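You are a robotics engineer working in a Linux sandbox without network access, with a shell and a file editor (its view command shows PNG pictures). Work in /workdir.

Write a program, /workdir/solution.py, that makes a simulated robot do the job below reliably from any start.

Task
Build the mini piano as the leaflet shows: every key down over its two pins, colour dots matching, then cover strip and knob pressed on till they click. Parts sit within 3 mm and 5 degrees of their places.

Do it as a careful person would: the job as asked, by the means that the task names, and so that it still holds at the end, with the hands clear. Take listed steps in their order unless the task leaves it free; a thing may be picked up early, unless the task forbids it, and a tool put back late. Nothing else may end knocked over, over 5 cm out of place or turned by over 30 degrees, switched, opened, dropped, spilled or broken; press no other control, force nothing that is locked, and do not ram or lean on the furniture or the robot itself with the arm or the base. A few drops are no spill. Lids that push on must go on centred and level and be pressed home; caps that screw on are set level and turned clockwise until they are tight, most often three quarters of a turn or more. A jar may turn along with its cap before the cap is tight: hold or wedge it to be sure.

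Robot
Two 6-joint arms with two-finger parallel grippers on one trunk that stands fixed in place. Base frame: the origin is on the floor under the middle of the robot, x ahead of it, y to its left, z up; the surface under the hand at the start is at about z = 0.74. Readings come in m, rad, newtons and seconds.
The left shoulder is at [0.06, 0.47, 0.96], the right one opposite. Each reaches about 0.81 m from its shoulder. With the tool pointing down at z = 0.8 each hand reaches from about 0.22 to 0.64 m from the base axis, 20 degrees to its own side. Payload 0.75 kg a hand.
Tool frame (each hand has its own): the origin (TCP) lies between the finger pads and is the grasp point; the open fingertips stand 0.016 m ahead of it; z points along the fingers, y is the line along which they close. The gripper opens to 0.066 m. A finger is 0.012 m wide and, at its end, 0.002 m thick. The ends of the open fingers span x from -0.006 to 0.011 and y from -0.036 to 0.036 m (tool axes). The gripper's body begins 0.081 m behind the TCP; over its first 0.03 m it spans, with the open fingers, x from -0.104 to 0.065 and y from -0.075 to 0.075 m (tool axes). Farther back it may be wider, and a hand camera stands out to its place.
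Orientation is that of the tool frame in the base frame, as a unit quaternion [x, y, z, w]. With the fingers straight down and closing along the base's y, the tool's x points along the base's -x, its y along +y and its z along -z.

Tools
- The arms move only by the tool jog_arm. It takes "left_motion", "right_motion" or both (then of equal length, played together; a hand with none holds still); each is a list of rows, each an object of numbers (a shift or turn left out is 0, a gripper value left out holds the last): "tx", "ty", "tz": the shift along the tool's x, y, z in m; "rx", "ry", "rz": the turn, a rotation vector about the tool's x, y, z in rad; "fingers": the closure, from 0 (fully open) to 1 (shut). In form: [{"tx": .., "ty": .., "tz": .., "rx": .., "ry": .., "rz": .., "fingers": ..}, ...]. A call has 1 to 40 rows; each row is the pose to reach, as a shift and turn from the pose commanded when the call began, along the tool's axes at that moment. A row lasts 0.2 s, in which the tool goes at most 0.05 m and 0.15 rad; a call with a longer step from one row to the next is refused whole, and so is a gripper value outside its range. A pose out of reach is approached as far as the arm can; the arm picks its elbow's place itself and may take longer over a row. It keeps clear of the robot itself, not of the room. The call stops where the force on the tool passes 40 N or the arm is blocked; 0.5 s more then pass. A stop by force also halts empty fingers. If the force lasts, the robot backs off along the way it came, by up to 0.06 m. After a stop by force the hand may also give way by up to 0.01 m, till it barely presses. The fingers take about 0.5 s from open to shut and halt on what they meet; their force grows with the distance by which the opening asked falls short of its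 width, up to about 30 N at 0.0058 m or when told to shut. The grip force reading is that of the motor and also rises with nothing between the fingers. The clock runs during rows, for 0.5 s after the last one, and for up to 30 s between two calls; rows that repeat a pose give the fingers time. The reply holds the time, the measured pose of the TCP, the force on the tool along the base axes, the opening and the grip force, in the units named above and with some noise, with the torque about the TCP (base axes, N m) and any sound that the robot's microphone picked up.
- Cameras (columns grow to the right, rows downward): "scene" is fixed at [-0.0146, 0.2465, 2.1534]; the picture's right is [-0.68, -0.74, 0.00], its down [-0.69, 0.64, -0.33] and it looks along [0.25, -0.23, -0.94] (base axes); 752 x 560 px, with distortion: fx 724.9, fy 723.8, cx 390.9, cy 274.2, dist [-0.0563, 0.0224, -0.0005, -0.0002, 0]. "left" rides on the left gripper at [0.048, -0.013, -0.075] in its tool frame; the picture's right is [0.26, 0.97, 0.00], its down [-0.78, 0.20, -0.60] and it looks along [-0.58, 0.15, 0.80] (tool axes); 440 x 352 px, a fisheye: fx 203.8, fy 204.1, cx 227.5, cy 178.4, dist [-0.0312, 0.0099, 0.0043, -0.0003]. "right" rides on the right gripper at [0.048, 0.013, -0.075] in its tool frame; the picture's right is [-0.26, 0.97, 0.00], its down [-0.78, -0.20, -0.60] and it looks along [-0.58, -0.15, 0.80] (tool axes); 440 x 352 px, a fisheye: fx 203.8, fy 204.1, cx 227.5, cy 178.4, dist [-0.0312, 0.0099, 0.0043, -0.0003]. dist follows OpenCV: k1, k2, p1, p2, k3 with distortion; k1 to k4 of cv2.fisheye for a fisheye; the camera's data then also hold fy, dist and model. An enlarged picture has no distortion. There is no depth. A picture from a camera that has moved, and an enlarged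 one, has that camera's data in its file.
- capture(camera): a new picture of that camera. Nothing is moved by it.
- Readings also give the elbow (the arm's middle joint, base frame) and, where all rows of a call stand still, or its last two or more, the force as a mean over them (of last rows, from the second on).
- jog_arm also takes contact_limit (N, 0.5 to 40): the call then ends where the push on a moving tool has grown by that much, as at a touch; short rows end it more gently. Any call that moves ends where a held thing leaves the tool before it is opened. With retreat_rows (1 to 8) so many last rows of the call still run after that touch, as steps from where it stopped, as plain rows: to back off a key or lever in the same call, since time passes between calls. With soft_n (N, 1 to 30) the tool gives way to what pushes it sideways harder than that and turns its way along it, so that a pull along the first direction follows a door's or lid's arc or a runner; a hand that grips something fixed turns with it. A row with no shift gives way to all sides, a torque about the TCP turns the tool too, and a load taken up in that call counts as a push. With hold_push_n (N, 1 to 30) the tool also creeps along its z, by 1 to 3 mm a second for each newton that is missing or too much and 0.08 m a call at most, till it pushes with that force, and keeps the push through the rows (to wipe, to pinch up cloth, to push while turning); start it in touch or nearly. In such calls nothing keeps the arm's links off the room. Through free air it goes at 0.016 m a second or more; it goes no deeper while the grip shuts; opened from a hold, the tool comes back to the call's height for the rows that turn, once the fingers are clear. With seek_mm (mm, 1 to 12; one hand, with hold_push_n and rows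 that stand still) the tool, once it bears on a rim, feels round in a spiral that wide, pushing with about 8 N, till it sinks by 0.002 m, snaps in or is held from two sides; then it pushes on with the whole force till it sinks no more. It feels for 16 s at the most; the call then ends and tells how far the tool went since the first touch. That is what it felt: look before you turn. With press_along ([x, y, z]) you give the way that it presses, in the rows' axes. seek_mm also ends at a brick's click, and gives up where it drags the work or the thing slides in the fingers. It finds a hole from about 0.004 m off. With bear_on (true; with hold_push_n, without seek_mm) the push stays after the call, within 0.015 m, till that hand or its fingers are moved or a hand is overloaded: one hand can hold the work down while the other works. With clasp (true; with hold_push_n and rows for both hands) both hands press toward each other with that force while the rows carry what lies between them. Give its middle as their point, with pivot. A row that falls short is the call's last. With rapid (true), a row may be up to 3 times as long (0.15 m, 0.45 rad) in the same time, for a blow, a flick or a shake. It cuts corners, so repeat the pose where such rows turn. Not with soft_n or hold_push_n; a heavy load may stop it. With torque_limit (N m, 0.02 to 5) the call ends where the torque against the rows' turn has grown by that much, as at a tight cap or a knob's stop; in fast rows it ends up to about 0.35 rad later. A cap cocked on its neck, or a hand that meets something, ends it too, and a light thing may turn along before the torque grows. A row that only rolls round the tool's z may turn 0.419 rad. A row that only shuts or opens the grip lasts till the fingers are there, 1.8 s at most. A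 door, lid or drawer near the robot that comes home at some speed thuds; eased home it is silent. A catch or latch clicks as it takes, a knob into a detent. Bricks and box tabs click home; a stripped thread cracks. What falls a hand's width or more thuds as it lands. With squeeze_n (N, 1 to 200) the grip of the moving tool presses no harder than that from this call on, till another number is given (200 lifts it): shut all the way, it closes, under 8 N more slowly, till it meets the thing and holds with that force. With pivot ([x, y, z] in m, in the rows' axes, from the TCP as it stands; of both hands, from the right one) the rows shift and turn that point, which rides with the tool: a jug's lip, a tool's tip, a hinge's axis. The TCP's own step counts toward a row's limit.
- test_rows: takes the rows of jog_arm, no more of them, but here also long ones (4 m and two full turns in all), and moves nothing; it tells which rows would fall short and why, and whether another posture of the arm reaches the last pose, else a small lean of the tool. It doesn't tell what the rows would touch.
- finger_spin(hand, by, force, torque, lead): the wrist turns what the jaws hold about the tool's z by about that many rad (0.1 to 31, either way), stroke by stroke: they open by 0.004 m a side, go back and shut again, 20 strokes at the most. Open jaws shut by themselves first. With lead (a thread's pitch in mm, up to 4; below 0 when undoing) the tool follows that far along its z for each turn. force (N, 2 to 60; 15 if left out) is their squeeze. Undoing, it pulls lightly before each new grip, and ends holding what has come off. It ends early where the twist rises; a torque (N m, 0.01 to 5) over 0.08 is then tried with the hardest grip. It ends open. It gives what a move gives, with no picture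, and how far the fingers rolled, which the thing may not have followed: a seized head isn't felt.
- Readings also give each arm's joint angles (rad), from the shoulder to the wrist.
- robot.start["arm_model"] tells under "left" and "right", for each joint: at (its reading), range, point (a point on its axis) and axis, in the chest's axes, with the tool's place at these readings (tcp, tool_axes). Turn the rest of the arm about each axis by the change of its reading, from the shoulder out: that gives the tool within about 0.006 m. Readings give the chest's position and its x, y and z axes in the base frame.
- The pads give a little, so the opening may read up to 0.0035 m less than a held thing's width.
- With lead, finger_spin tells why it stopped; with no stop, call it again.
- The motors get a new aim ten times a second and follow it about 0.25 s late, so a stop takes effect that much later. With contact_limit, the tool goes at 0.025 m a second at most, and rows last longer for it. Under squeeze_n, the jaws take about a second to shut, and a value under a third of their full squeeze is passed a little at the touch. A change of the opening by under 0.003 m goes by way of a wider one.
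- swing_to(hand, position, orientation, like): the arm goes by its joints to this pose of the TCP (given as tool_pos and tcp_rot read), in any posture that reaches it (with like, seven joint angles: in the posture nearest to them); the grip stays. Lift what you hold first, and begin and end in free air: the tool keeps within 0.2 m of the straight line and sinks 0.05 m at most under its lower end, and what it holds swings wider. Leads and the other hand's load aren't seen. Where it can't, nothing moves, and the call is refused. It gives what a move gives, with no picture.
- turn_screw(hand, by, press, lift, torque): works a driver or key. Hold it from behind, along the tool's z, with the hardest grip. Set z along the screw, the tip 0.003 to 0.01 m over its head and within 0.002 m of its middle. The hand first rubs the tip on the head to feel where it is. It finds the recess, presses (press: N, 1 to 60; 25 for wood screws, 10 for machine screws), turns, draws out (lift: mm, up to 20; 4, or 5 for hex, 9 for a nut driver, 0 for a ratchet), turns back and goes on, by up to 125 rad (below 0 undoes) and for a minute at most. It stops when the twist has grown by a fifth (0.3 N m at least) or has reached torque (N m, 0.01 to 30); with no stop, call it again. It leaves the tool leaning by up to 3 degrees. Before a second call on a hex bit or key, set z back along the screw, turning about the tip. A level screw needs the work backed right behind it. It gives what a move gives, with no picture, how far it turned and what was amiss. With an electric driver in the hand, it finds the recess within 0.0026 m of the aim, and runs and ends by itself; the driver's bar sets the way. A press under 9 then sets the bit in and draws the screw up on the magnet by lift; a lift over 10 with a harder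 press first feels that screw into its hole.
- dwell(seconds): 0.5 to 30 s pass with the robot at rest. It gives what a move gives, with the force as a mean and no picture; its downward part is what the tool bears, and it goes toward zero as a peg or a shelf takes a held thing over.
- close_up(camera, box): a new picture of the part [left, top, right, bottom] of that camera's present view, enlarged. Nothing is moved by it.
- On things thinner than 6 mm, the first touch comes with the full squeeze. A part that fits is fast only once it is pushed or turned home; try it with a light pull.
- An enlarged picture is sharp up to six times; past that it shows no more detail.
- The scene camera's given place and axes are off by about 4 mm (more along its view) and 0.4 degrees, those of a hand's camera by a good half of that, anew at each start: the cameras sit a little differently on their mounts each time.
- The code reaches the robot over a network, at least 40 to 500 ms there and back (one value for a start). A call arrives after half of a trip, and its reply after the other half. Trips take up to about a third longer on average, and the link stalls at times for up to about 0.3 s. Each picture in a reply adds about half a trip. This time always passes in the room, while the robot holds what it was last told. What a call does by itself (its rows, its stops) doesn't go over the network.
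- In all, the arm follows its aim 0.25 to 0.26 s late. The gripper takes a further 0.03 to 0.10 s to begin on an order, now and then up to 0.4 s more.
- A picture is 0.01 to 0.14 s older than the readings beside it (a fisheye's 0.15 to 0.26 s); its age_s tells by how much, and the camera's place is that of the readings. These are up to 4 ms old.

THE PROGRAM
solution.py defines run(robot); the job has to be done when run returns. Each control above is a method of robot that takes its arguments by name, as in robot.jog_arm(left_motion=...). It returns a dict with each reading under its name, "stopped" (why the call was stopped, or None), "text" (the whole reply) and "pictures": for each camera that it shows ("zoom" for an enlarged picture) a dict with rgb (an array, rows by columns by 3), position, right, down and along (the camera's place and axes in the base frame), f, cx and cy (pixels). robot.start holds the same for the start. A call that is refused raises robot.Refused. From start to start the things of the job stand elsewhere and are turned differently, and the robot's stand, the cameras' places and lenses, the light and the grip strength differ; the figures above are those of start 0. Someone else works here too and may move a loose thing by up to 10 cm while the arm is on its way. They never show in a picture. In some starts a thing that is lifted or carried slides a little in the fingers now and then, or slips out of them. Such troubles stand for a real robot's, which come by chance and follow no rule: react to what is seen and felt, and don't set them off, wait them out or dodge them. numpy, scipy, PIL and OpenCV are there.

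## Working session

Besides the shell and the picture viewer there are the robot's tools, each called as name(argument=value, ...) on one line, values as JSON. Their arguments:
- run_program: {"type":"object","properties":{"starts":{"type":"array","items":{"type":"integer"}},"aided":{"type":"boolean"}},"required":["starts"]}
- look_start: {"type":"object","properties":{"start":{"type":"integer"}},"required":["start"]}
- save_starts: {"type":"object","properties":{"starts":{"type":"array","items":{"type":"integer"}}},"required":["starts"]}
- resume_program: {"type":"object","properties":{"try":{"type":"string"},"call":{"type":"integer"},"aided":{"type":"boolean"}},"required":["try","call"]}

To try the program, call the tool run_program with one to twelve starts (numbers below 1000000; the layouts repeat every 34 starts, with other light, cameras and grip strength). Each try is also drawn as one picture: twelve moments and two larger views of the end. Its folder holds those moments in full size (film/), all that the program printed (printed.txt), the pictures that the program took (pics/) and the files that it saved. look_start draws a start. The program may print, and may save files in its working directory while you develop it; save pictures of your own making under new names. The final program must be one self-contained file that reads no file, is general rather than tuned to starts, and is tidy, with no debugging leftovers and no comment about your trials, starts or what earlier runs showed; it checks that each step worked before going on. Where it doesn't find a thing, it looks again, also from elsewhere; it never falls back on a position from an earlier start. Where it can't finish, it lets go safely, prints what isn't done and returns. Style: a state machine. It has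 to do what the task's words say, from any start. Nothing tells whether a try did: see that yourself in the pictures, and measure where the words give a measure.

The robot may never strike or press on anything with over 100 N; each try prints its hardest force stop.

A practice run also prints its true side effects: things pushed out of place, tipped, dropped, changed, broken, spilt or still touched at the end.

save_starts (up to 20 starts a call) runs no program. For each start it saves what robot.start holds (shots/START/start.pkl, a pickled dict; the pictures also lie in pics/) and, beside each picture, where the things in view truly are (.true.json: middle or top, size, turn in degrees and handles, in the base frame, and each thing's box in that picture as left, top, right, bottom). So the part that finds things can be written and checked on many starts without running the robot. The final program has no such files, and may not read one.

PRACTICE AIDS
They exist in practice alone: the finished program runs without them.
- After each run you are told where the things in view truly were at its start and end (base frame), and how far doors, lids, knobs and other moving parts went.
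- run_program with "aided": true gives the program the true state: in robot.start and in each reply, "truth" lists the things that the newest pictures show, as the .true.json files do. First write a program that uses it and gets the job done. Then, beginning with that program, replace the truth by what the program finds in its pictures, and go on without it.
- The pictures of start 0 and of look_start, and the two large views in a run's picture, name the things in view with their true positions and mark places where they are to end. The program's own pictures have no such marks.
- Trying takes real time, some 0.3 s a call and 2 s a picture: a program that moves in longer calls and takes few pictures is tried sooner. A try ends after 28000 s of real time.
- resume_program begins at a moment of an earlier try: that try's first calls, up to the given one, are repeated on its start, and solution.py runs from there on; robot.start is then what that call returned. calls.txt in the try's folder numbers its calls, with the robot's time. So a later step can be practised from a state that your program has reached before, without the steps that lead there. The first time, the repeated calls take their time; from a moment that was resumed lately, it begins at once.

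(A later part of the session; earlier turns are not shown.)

run_program(starts=[4], aided=true)

```text
start 4: the program ran to its end; ended at 17 s after 19 calls; force stops 0; side effects: none; picture: runs/003_start4/film.png
truly, at the start (base frame, m): red-dot piano key middle [0.378, 0.11, 0.748], turned -91.0 degrees; orange-dot piano key middle [0.525, -0.488, 0.748], turned -89.0 degrees; yellow-dot piano key middle [0.601, 0.184, 0.748], turned 97.0 degrees; green-dot piano key middle [0.367, 0.181, 0.748], turned -75.0 degrees; teal-dot piano key middle [0.559, -0.331, 0.748], turned -99.0 degrees; blue-dot piano key middle [0.43, 0.041, 0.748], turned -100.0 degrees; purple-dot piano key middle [0.604, 0.115, 0.748], turned -109.0 degrees; pink-dot piano key middle [0.31, -0.352, 0.748], turned 170.0 degrees; black piano key middle [0.386, 0.265, 0.753], turned -87.0 degrees; black piano key middle [0.622, -0.103, 0.753], turned -172.0 degrees; black piano key middle [0.6, 0.289, 0.753], turned -81.0 degrees; black piano key middle [0.378, -0.544, 0.753], turned -104.0 degrees; black piano key middle [0.42, -0.336, 0.753], turned -8.0 degrees; cover strip middle [0.318, -0.122, 0.749], turned -95.0 degrees; volume knob middle [0.663, -0.242, 0.749], turned -80.0 degrees; piano frame middle [0.463, -0.132, 0.768], turned -90.0 degrees
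truly, at the end (base frame, m): red-dot piano key middle [0.378, 0.11, 0.748], turned -91.0 degrees; orange-dot piano key middle [0.525, -0.488, 0.748], turned -89.0 degrees; yellow-dot piano key middle [0.601, 0.184, 0.748], turned 97.0 degrees; green-dot piano key middle [0.367, 0.181, 0.748], turned -75.0 degrees; teal-dot piano key middle [0.559, -0.331, 0.748], turned -99.0 degrees; blue-dot piano key middle [0.43, 0.041, 0.748], turned -100.0 degrees; purple-dot piano key middle [0.604, 0.115, 0.748], turned -109.0 degrees; pink-dot piano key middle [0.31, -0.352, 0.748], turned 170.0 degrees; black piano key middle [0.386, 0.265, 0.753], turned -87.0 degrees; black piano key middle [0.622, -0.103, 0.753], turned -172.0 degrees; black piano key middle [0.6, 0.289, 0.753], turned -81.0 degrees; black piano key middle [0.378, -0.544, 0.753], turned -104.0 degrees; black piano key middle [0.42, -0.336, 0.753], turned -8.0 degrees; cover strip middle [0.318, -0.122, 0.749], turned -95.0 degrees; volume knob middle [0.663, -0.242, 0.749], turned -80.0 degrees; piano frame middle [0.463, -0.132, 0.768], turned -90.0 degrees
truly, parts that move: brown mailer right front ear turns from 90 (shut) to 0 (open) degrees: -0 at the start, -0 to -0 on the way, -0 at the end
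, -3.665]
chest position: [0.0001, 0.0, 0.96]
chest axes: [[1.0, 0.0, 0.0], [0.0, 1.0, 0.0], [0.0, 0.0, 1.0]]
dict_keys([])
[{'name': 'red-dot piano key', 'centre': [0.378, 0.11, 0.748], 'size': [0.022, 0.135, 0.016], 'yaw': -91.0, 'tilt': 0, 'foot_top_z': [0.74, 0.756]}, {'name': 'orange-dot piano key', 'centre': [0.525, -0.488, 0.748], 'size': [0.022, 0.135, 0.016], 'yaw': -89.0, 'tilt': 0, 'foot_top_z': [0.74, 0.756]}, {'name': 'yellow-dot piano key', 'centre': [0.601, 0.184, 0.748], 'size': [0.022, 0.135, 0.016], 'yaw': 97.0, 'tilt': 0, 'foot_top_z': [0.74, 0.756]}, {'name': 'green-dot piano key', 'centre': [0.367, 0.181, 0.748], 'size': [0.022, 0.135, 0.016], 'yaw': -75.0, 'tilt': 0, 'foot_top_z': [0.74, 0.756]}, {'name': 'teal-dot piano key', 'centre': [0.559, -0.331, 0.748], 'size': [0.022, 0.135, 0.016], 'yaw': -99.0, 'tilt': 0, 'foot_top_z': [0.74, 0.756]}, {'name': 'blue-dot piano key', 'centre': [0.43, 0.041, 0.748], 'size': [0.022, 0.135, 0.016], 'yaw': -100.0, 'tilt': 0, 'foot_top_z': [0.74, 0.756]}, {'name': 'purple-dot piano key', 'centre': [0.604, 0.115, 0.748], 'size': [0.022, 0.135, 0.016], 'yaw': -109.0, 'tilt': 0, 'foot_top_z': [0.74, 0.756]}, {'name': 'pink-dot piano key', 'centre': [0.31, -0.352, 0.748], 'size': [0.022, 0.135, 0.016], 'yaw': 170.0, 'tilt': 0, 'foot_top_z': [0.74, 0.756]}, {'name': 'black piano key', 'centre': [0.386, 0.265, 0.753], 'size': [0.012, 0.094, 0.027], 'yaw': -87.0, 'tilt': 0, 'foot_top_z': [0.74, 0.767]}, {'name': 'black piano key', 'centre': [0.622, -0.103, 0.753], 'size': [0.012, 0.094, 0.027], 'yaw': -172.0, 'tilt': 0, 'foot_top_z': [0.74, 0.767]}, {'name': 'black piano key', 'centre': [0.6, 0.289, 0.753], 'size': [0.012, 0.094, 0.027], 'yaw': -81.0, 'tilt': 0, 'foot_top_z': [0.74, 0.767]}, {'name': 'black piano key',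 'centre': [0.378, -0.544, 0.753], 'size': [0.012, 0.094, 0.027], 'yaw': -104.0, 'tilt': 0, 'foot_top_z': [0.74, 0.767]}, {'name': 'black piano key', 'centre': [0.42, -0.336, 0.753], 'size': [0.012, 0.094, 0.027], 'yaw': -8.0, 'tilt': 0, 'foot_top_z': [0.74, 0.767]}, {'name': 'cover strip', 'centre': [0.318, -0.122, 0.749], 'size': [0.224, 0.042, 0.018], 'yaw': -95.0, 'tilt': 0, 'foot_top_z': [0.74, 0.758]}, {'name': 'volume knob', 'centre': [0.663, -0.242, 0.749], 'size': [0.022, 0.022, 0.018], 'yaw': -80.0, 'tilt': 0, 'foot_top_z': [0.74, 0.758]}, {'name': 'piano frame', 'centre': [0.463, -0.132, 0.768], 'size': [0.254, 0.161, 0.057], 'yaw': -90.0, 'tilt': 0, 'foot_top_z': [0.74, 0.797]}]
```

```bash
cd /workdir; ls -R runs/003_start4 | head -70; cat runs/003_start4/calls.txt | cut -c1-200; grep -v "^\[{" runs/003_start4/printed.txt | cut -c1-420 | grep -v "^left_\|chest" | head -70
```

```text
runs/003_start4:
calls.txt
film
film.png
pics
printed.txt
solution.py

runs/003_start4/film:
00_0s.png
01_0s.png
02_5s.png
03_5s.png
04_5s.png
05_11s.png
06_11s.png
07_17s.png
08_17s.png
09_17s.png
10_17s.png
11_17s.png

runs/003_start4/pics:
000_left.json
000_left.png
000_right.json
000_right.png
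000_scene.json
000_scene.png
003_scene.json
003_scene.png
004_zoom.json
004_zoom.png
005_zoom.json
005_zoom.png
006_zoom.json
006_zoom.png
007_zoom.json
007_zoom.png
008_zoom.json
008_zoom.png
009_zoom.json
009_zoom.png
010_zoom.json
010_zoom.png
011_zoom.json
011_zoom.png
012_zoom.json
012_zoom.png
013_zoom.json
013_zoom.png
015_zoom.json
015_zoom.png
016_zoom.json
016_zoom.png
018_right.json
018_right.png
019_zoom.json
019_zoom.png
1 2.1 s swing_to
2 4.9 s swing_to
3 5.2 s capture
4 5.7 s close_up
5 6.2 s close_up
6 6.8 s close_up
7 7.3 s close_up
8 7.8 s close_up
9 8.5 s close_up
10 9.0 s close_up
11 9.5 s close_up
12 10.1 s close_up
13 10.6 s close_up
14 11.1 s close_up
15 11.6 s close_up
16 14.3 s swing_to
17 14.7 s capture
18 15.1 s close_up
19 16.7 s jog_arm
t: 2.1
right_tool_pos: [0.3305, -0.1266, 1.0012]
right_tcp_rot: [-0.002, 1.0, -0.005, -0.004]
right_wrist_force: [0.0, 0.0, 0.2]
right_moment: [-0.14, 0.02, 0.01]
right_grip_width: 0.0659
right_grip_force: 0.1
right_joint angles: [0.904, 0.284, 0.0, 1.388, 0.002, 1.484, 0.901]
right_elbow: [0.1459, -0.3578, 1.2299]
t: 4.9
right_tool_pos: [0.2536, -0.6206, 1.0448]
right_tcp_rot: [-0.003, 1.0, 0.005, -0.006]
right_wrist_force: [9.9, -4.4, 3.6]
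right_moment: [-0.21, -0.16, 0.08]
right_grip_width: 0.0659
right_grip_force: 0.1
right_joint angles: [-0.661, -0.363, 0.0, 1.99, 0.0, 1.532, -0.667]
right_elbow: [0.0184, -0.4405, 1.2616]
taken
4.96 times; it has an f, cx and cy of its own
{'position': array([ 0.2763, -0.1317,  1.8581]), 'right': array([ 0.1702, -0.9854,  0.    ]), 'down': array([-0.9714, -0.1678, -0.1679]), 'along': array([ 0.1654,  0.0286, -0.9858]), 'f': 3223.0, 'cx': 405.4, 'cy': 1377.7, 'age_s': 0.05, 'rgb': (561, 752, 3)}
4.91 times; it has an f, cx and cy of its own
{'position': array([ 0.2763, -0.1317,  1.8581]), 'right': array([ 0.1702, -0.9854,  0.    ]), 'down': array([-0.9714, -0.1678, -0.1679]), 'along': array([ 0.1654,  0.0286, -0.9858]), 'f': 3190.6, 'cx': -341.0, 'cy': 1370.5, 'age_s': 0.092, 'rgb': (561, 752, 3)}
4.98 times; it has an f, cx and cy of its own
{'position': array([ 0.2763, -0.1317,  1.8581]), 'right': array([ 0.1702, -0.9854,  0.    ]), 'down': array([-0.9714, -0.1678, -0.1679]), 'along': array([ 0.1654,  0.0286, -0.9858]), 'f': 3235.8, 'cx': 405.3, 'cy': 1028.0, 'age_s': 0.067, 'rgb': (561, 752, 3)}
4.95 times; it has an f, cx and cy of its own
{'position': array([ 0.2763, -0.1317,  1.8581]), 'right': array([ 0.1702, -0.9854,  0.    ]), 'down': array([-0.9714, -0.1678, -0.1679]), 'along': array([ 0.1654,  0.0286, -0.9858]), 'f': 3212.1, 'cx': -243.5, 'cy': 1024.7, 'age_s': 0.082, 'rgb': (561, 752, 3)}
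4.17 times; it has an f, cx and cy of its own
{'position': array([ 0.2763, -0.1317,  1.8581]), 'right': array([ 0.1702, -0.9854,  0.    ]), 'down': array([-0.9714, -0.1678, -0.1679]), 'along': array([ 0.1654,  0.0286, -0.9858]), 'f': 2706.5, 'cx': 295.8, 'cy': 255.8, 'age_s': 0.077, 'rgb': (561, 752, 3)}
7.99 times; it has an f, cx and cy of its own
{'position': array([ 0.2763, -0.1317,  1.8581]), 'right': array([ 0.1702, -0.9854,  0.    ]), 'down': array([-0.9714, -0.1678, -0.1679]), 'along': array([ 0.1654,  0.0286, -0.9858]), 'f': 5184.8, 'cx': 503.3, 'cy': 474.0, 'age_s': 0.069, 'rgb': (561, 752, 3)}
7.99 times; it has an f, cx and cy of its own
{'position': array([ 0.2763, -0.1317,  1.8581]), 'right': array([ 0.1702, -0.9854,  0.    ]), 'down': array([-0.9714, -0.1678, -0.1679]), 'along': array([ 0.1654,  0.0286, -0.9858]), 'f': 5184.8, 'cx': 503.0, 'cy': -6.2, 'age_s': 0.054, 'rgb': (561, 752, 3)}
7.99 times; it has an f, cx and cy of its own
{'position': array([ 0.2763, -0.1317,  1.8581]), 'right': array([ 0.1702, -0.9854,  0.    ]), 'down': array([-0.9714, -0.1678, -0.1679]), 'along': array([ 0.1654,  0.0286, -0.9858]), 'f': 5184.8, 'cx': -136.7, 'cy': 474.0, 'age_s': 0.039, 'rgb': (561, 752, 3)}
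7.98 times; it has an f, cx and cy of its own
{'position': array([ 0.2763, -0.1317,  1.8581]), 'right': array([ 0.1702, -0.9854,  0.    ]), 'down': array([-0.9714, -0.1678, -0.1679]), 'along': array([ 0.1654,  0.0286, -0.9858]), 'f': 5178.5, 'cx': -136.5, 'cy': -6.2, 'age_s': 0.064, 'rgb': (561, 752, 3)}
4.68 times; it has an f, cx and cy of its own
{'position': array([ 0.2763, -0.1317,  1.8581]), 'right': array([ 0.1702, -0.9854,  0.    ]), 'down': array([-0.9714, -0.1678, -0.1679]), 'along': array([ 0.1654,  0.0286, -0.9858]), 'f': 3039.4, 'cx': 333.0, 'cy': -146.5, 'age_s': 0.095, 'rgb': (561, 752, 3)}
4.96 times; it has an f, cx and cy of its own
{'position': array([ 0.2763, -0.1317,  1.8581]), 'right': array([ 0.1702, -0.9854,  0.    ]), 'down': array([-0.9714, -0.1678, -0.1679]), 'along': array([ 0.1654,  0.0286, -0.9858]), 'f': 3217.5, 'cx': 1103.8, 'cy': 750.9, 'age_s': 0.06, 'rgb': (561, 752, 3)}
6.18 times; it has an f, cx and cy of its own
{'position': array([ 0.2763, -0.1317,  1.8581]), 'right': array([ 0.1702, -0.9854,  0.    ]), 'down': array([-0.9714, -0.1678, -0.1679]), 'along': array([ 0.1654,  0.0286, -0.9858]), 'f': 4011.2, 'cx': -551.8, 'cy': -472.3, 'age_s': 0.055, 'rgb': (561, 752, 3)}
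t: 14.3
right_tool_pos: [0.4973, -0.136, 0.9125]
right_tcp_rot: [0.0, 1.0, -0.01, -0.01]
right_wrist_force: [-18.4, -14.3, -2.6]
right_moment: [-0.19, 0.19, 0.03]
right_grip_width: 0.0659
right_grip_force: 0.0
right_joint angles: [0.653, 0.796, 0.0, 0.826, -0.002, 1.548, 0.651]
right_elbow: [0.2649, -0.3112, 1.1271]
taken
1.19 times; it has an f, cx and cy of its own
{'position': array([ 0.4507, -0.122 ,  0.9884]), 'right': array([ 0.2544,  0.9669, -0.0232]), 'down': array([ 0.7877, -0.1932,  0.5849]), 'along': array([ 0.5611, -0.1671, -0.8107]), 'f': 242.1, 'cx': 240.6, 'cy': 403.8, 'age_s': 0.25, 'rgb': (440, 440, 3)}
t: 16.7
right_tool_pos: [0.499, -0.1338, 0.8572]
right_tcp_rot: [0.0, 1.0, -0.004, -0.003]
right_wrist_force: [5.0, 3.5, 5.4]
right_moment: [-0.2, 0.23, 0.02]
right_grip_width: 0.0659
right_grip_force: 0.0
right_joint angles: [0.654, 0.829, 0.0, 0.949, -0.002, 1.374, 0.654]
right_elbow: [0.2659, -0.3122, 1.1216]
right joints allow a turn about the tool's z of: [2.269, -3.665]
dict_keys([])
```

```bash
cd /workdir; cat > tmp/mont.py <<'E'
import sys
from PIL import Image
out=sys.argv[1]; cols=int(sys.argv[2]); fs=sys.argv[3:]
ims=[Image.open(f).convert('RGB') for f in fs]
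w=max(i.width for i in ims); h=max(i.height for i in ims)
rows=(len(ims)+cols-1)//cols
W=Image.new('RGB',(w*cols,h*rows))
for k,i in enumerate(ims): W.paste(i,((k%cols)*w,(k//cols)*h))
W.save(out)
E
P=runs/003_start4/pics; python3 tmp/mont.py tmp/a.png 2 $P/004_zoom.png $P/005_zoom.png $P/006_zoom.png $P/007_zoom.png; python3 tmp/mont.py tmp/b.png 2 $P/009_zoom.png $P/011_zoom.png $P/010_zoom.png $P/012_zoom.png;  python3 tmp/mont.py tmp/c.png 2 $P/013_zoom.png $P/015_zoom.png $P/016_zoom.png $P/018_right.png
```

```text
(no output)
```

View /workdir/tmp/a.png

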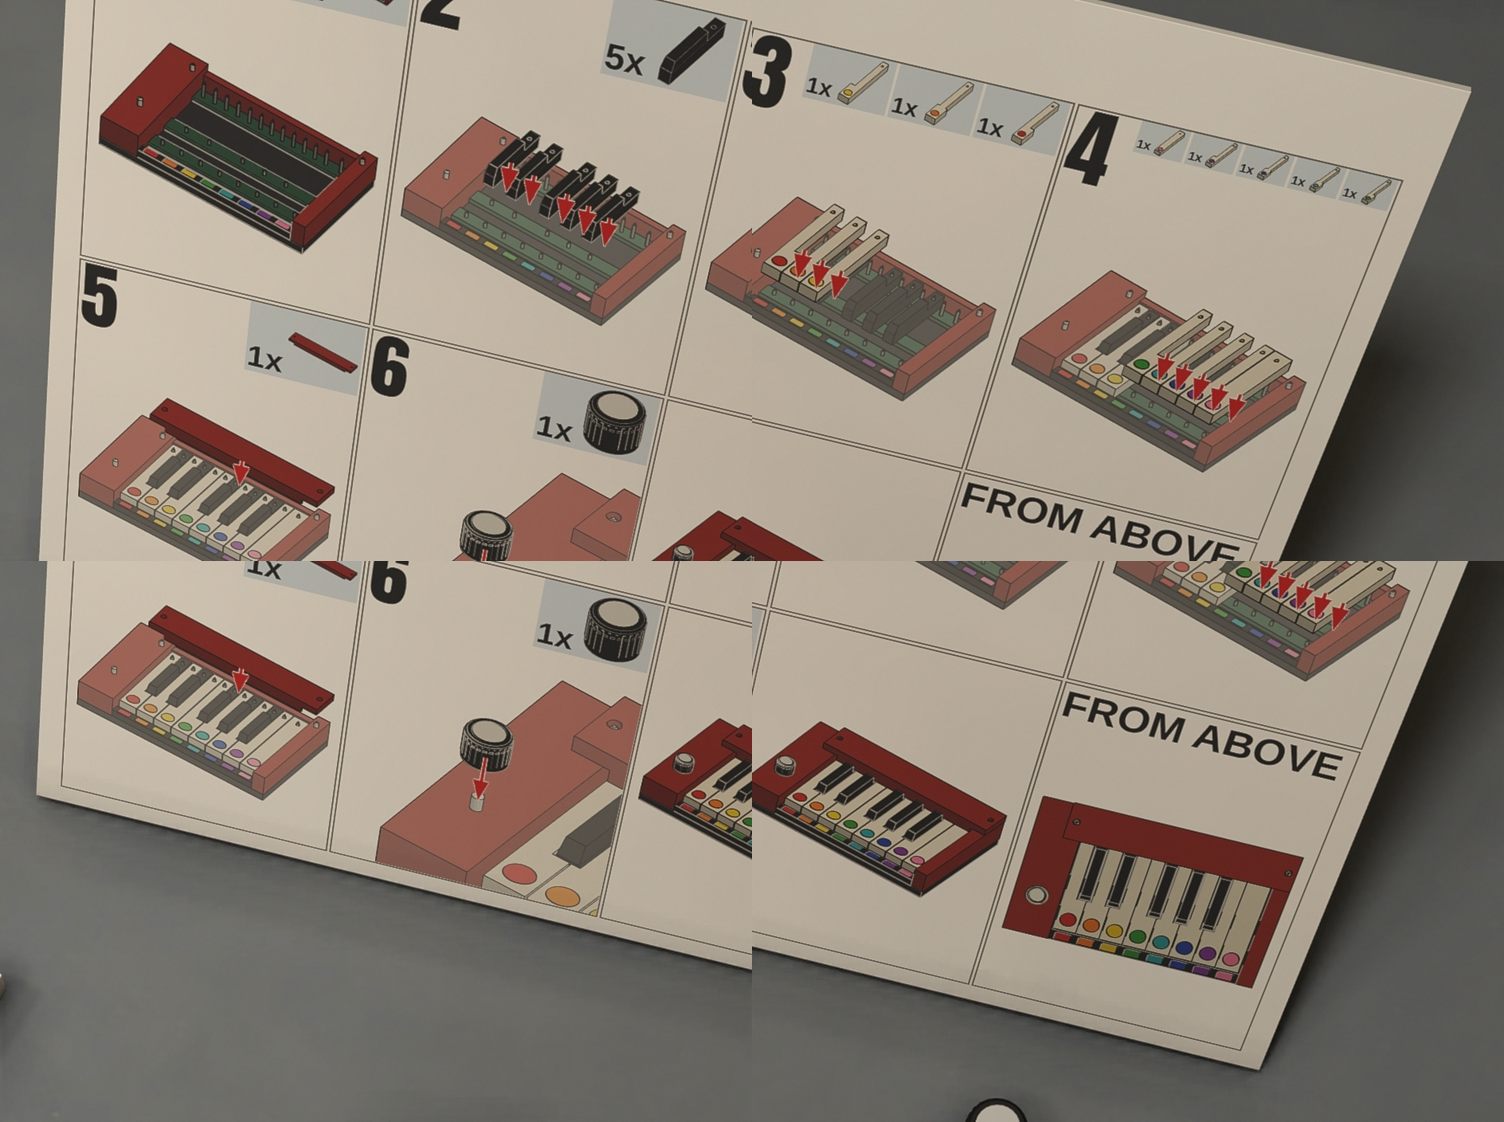

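View /workdir/tmp/b.png

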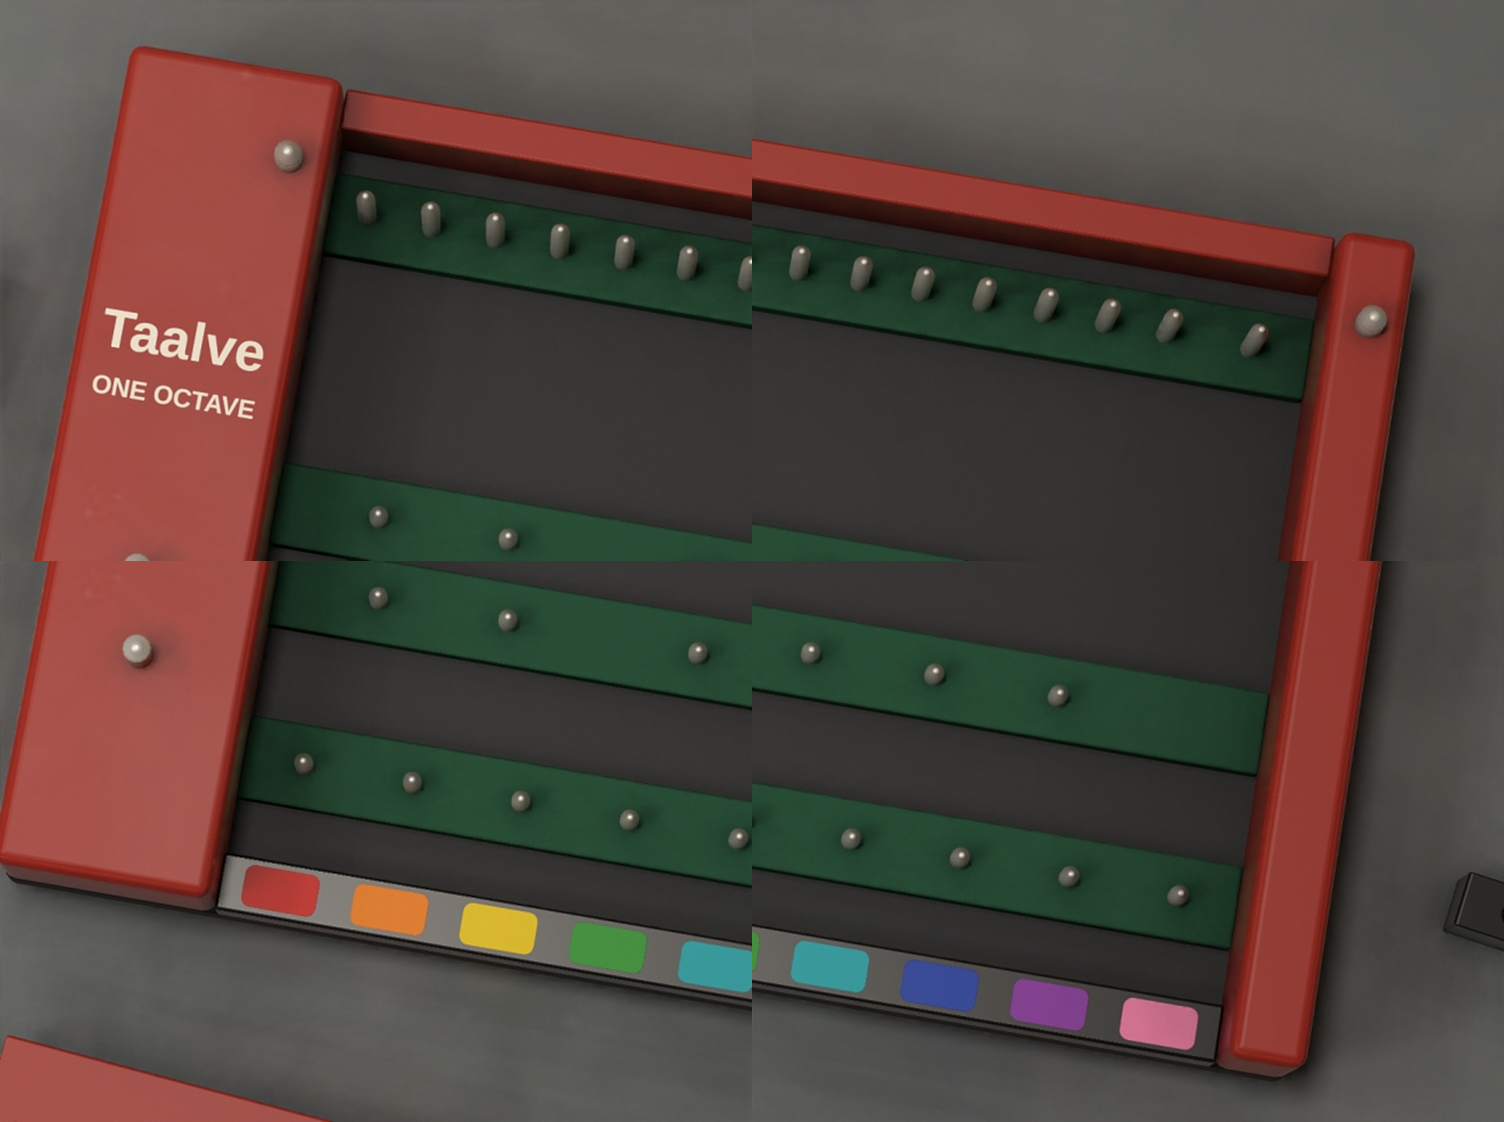

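View /workdir/tmp/c.png

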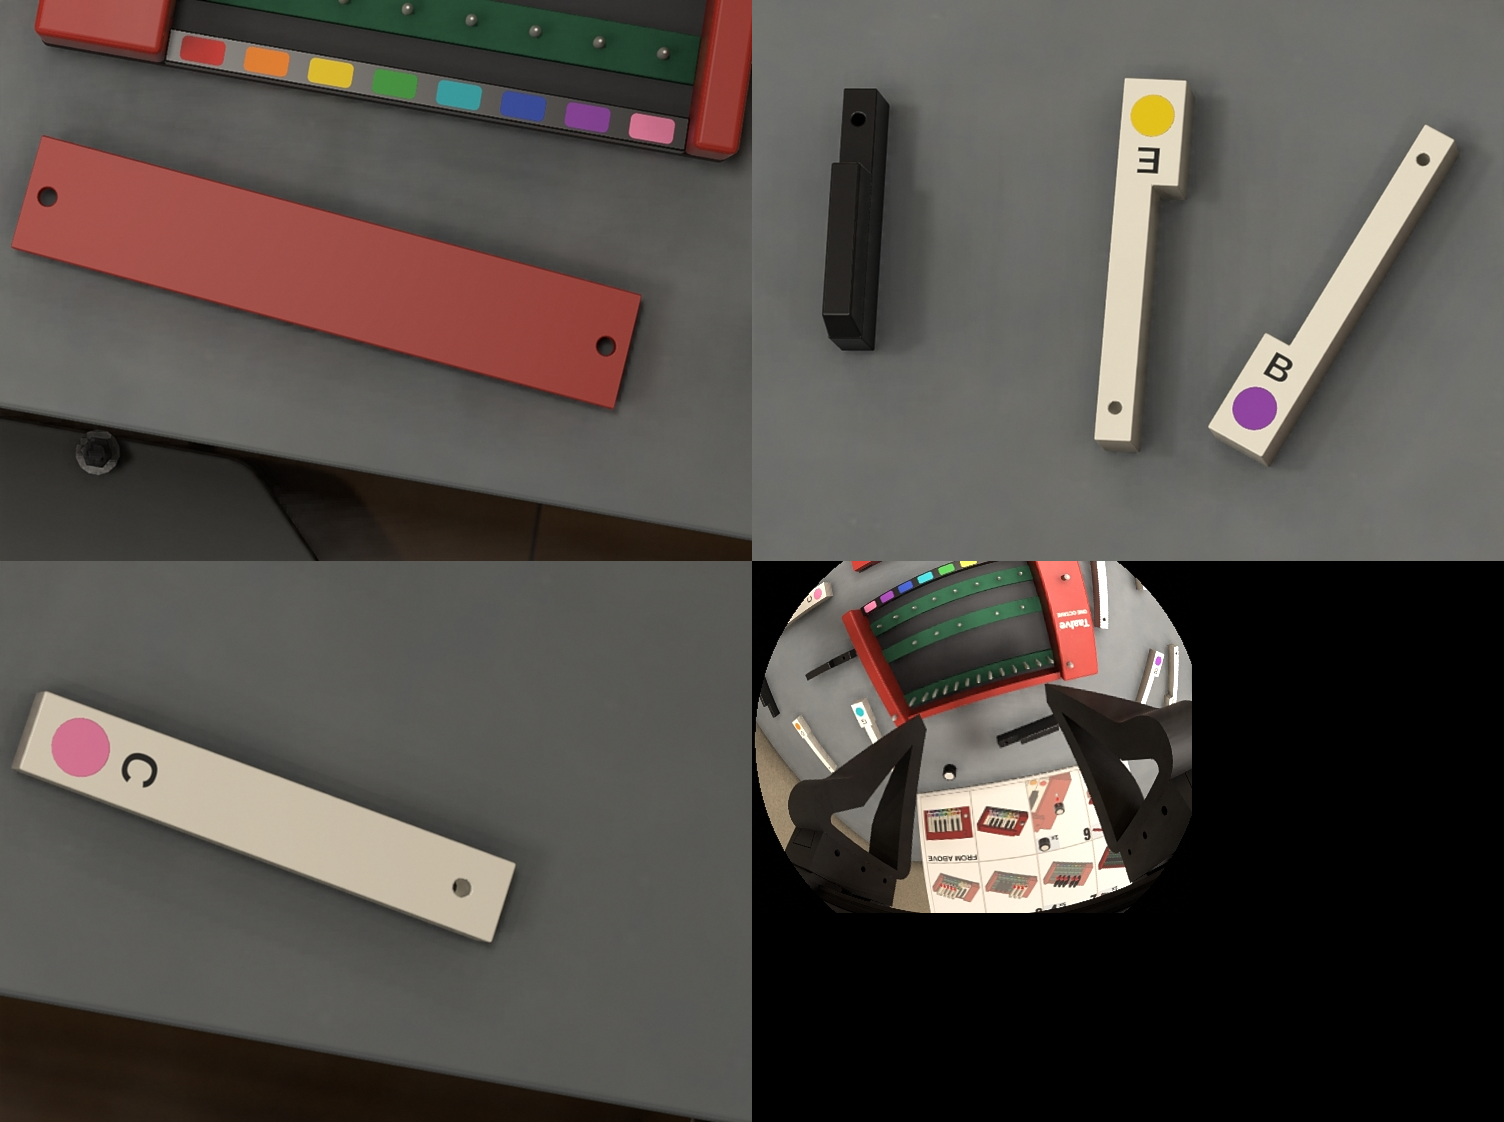

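View /workdir/runs/003_start4/film.png

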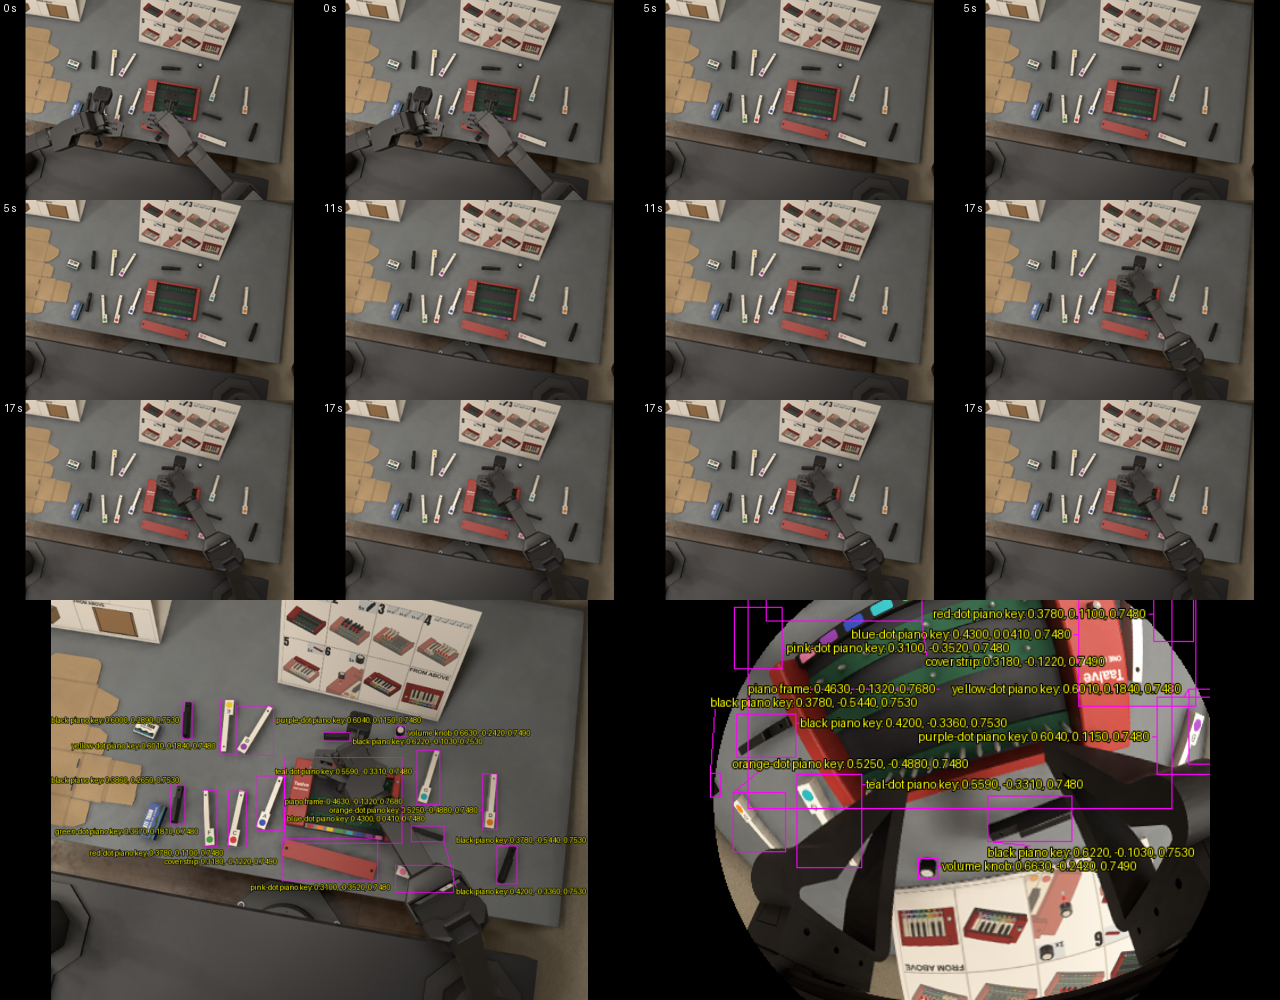

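```bash
cd /workdir
cat > solution.py <<'E'
import numpy as np, time, pickle, os
from scipy.spatial.transform import Rotation as R
def run(robot):
    print(os.getcwd())
    log=[]
    def call(name,**k):
        t=time.time()
        r=getattr(robot,name)(**k)
        log.append((name,k,r,time.time()-t))
        return r
    D=R.from_quat([0,1,0,0])
    call('swing_to',hand='left',position=[0.30,0.45,1.05],orientation=[0,1,0,0])
    call('swing_to',hand='right',position=[0.42,-0.15,0.87],orientation=[0,1,0,0])
    call('capture',camera='right')
    for ax,st in (('tx',0.0015),('ty',0.0015),('tz',0.0015),('rx',0.008),('ry',0.008),('rz',0.008)):
        for sg,n in ((1,8),(-1,16),(1,8)):
            for i in range(n):
                r=call('jog_arm',right_motion=[{ax:sg*st}])
                if i%4==3: call('capture',camera='right')
    pickle.dump((robot.start,log),open('fric.pkl','wb'))
    print('times',[(n,round(t,2)) for n,k,r,t in log[:12]])
E
```

```text
(no output)
```

run_program(starts=[4])

```text
start 4: the program ran to its end; ended at 232 s after 243 calls; force stops 0; side effects: none; picture: runs/004_start4/film.png
truly, at the start (base frame, m): red-dot piano key middle [0.378, 0.11, 0.748], turned -91.0 degrees; orange-dot piano key middle [0.525, -0.488, 0.748], turned -89.0 degrees; yellow-dot piano key middle [0.601, 0.184, 0.748], turned 97.0 degrees; green-dot piano key middle [0.367, 0.181, 0.748], turned -75.0 degrees; teal-dot piano key middle [0.559, -0.331, 0.748], turned -99.0 degrees; blue-dot piano key middle [0.43, 0.041, 0.748], turned -100.0 degrees; purple-dot piano key middle [0.604, 0.115, 0.748], turned -109.0 degrees; pink-dot piano key middle [0.31, -0.352, 0.748], turned 170.0 degrees; black piano key middle [0.386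, 0.265, 0.753], turned -87.0 degrees; black piano key middle [0.622, -0.103, 0.753], turned -172.0 degrees; black piano key middle [0.6, 0.289, 0.753], turned -81.0 degrees; black piano key middle [0.378, -0.544, 0.753], turned -104.0 degrees; black piano key middle [0.42, -0.336, 0.753], turned -8.0 degrees; cover strip middle [0.318, -0.122, 0.749], turned -95.0 degrees; volume knob middle [0.663, -0.242, 0.749], turned -80.0 degrees; piano frame middle [0.463, -0.132, 0.768], turned -90.0 degrees
truly, at the end (base frame, m): red-dot piano key middle [0.378, 0.11, 0.748], turned -91.0 degrees; orange-dot piano key middle [0.525, -0.488, 0.748], turned -89.0 degrees; yellow-dot piano key middle [0.601, 0.184, 0.748], turned 97.0 degrees; green-dot piano key middle [0.367, 0.181, 0.748], turned -75.0 degrees; teal-dot piano key middle [0.559, -0.331, 0.748], turned -99.0 degrees; blue-dot piano key middle [0.43, 0.041, 0.748], turned -100.0 degrees; purple-dot piano key middle [0.604, 0.115, 0.748], turned -109.0 degrees; pink-dot piano key middle [0.31, -0.352, 0.748], turned 170.0 degrees; black piano key middle [0.386, 0.265, 0.753], turned -87.0 degrees; black piano key middle [0.622, -0.103, 0.753], turned -172.0 degrees; black piano key middle [0.6, 0.289, 0.753], turned -81.0 degrees; black piano key middle [0.378, -0.544, 0.753], turned -104.0 degrees; black piano key middle [0.42, -0.336, 0.753], turned -8.0 degrees; cover strip middle [0.318, -0.122, 0.749], turned -95.0 degrees; volume knob middle [0.663, -0.242, 0.749], turned -80.0 degrees; piano frame middle [0.463, -0.132, 0.768], turned -90.0 degrees
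/workdir/runs/004_start4
times [('swing_to', 1.59), ('swing_to', 1.09), ('capture', 1.43), ('jog_arm', 0.95), ('jog_arm', 0.84), ('jog_arm', 1.5), ('jog_arm', 0.82), ('capture', 1.53), ('jog_arm', 0.92), ('jog_arm', 0.77), ('jog_arm', 0.78), ('jog_arm', 1.38)]
```

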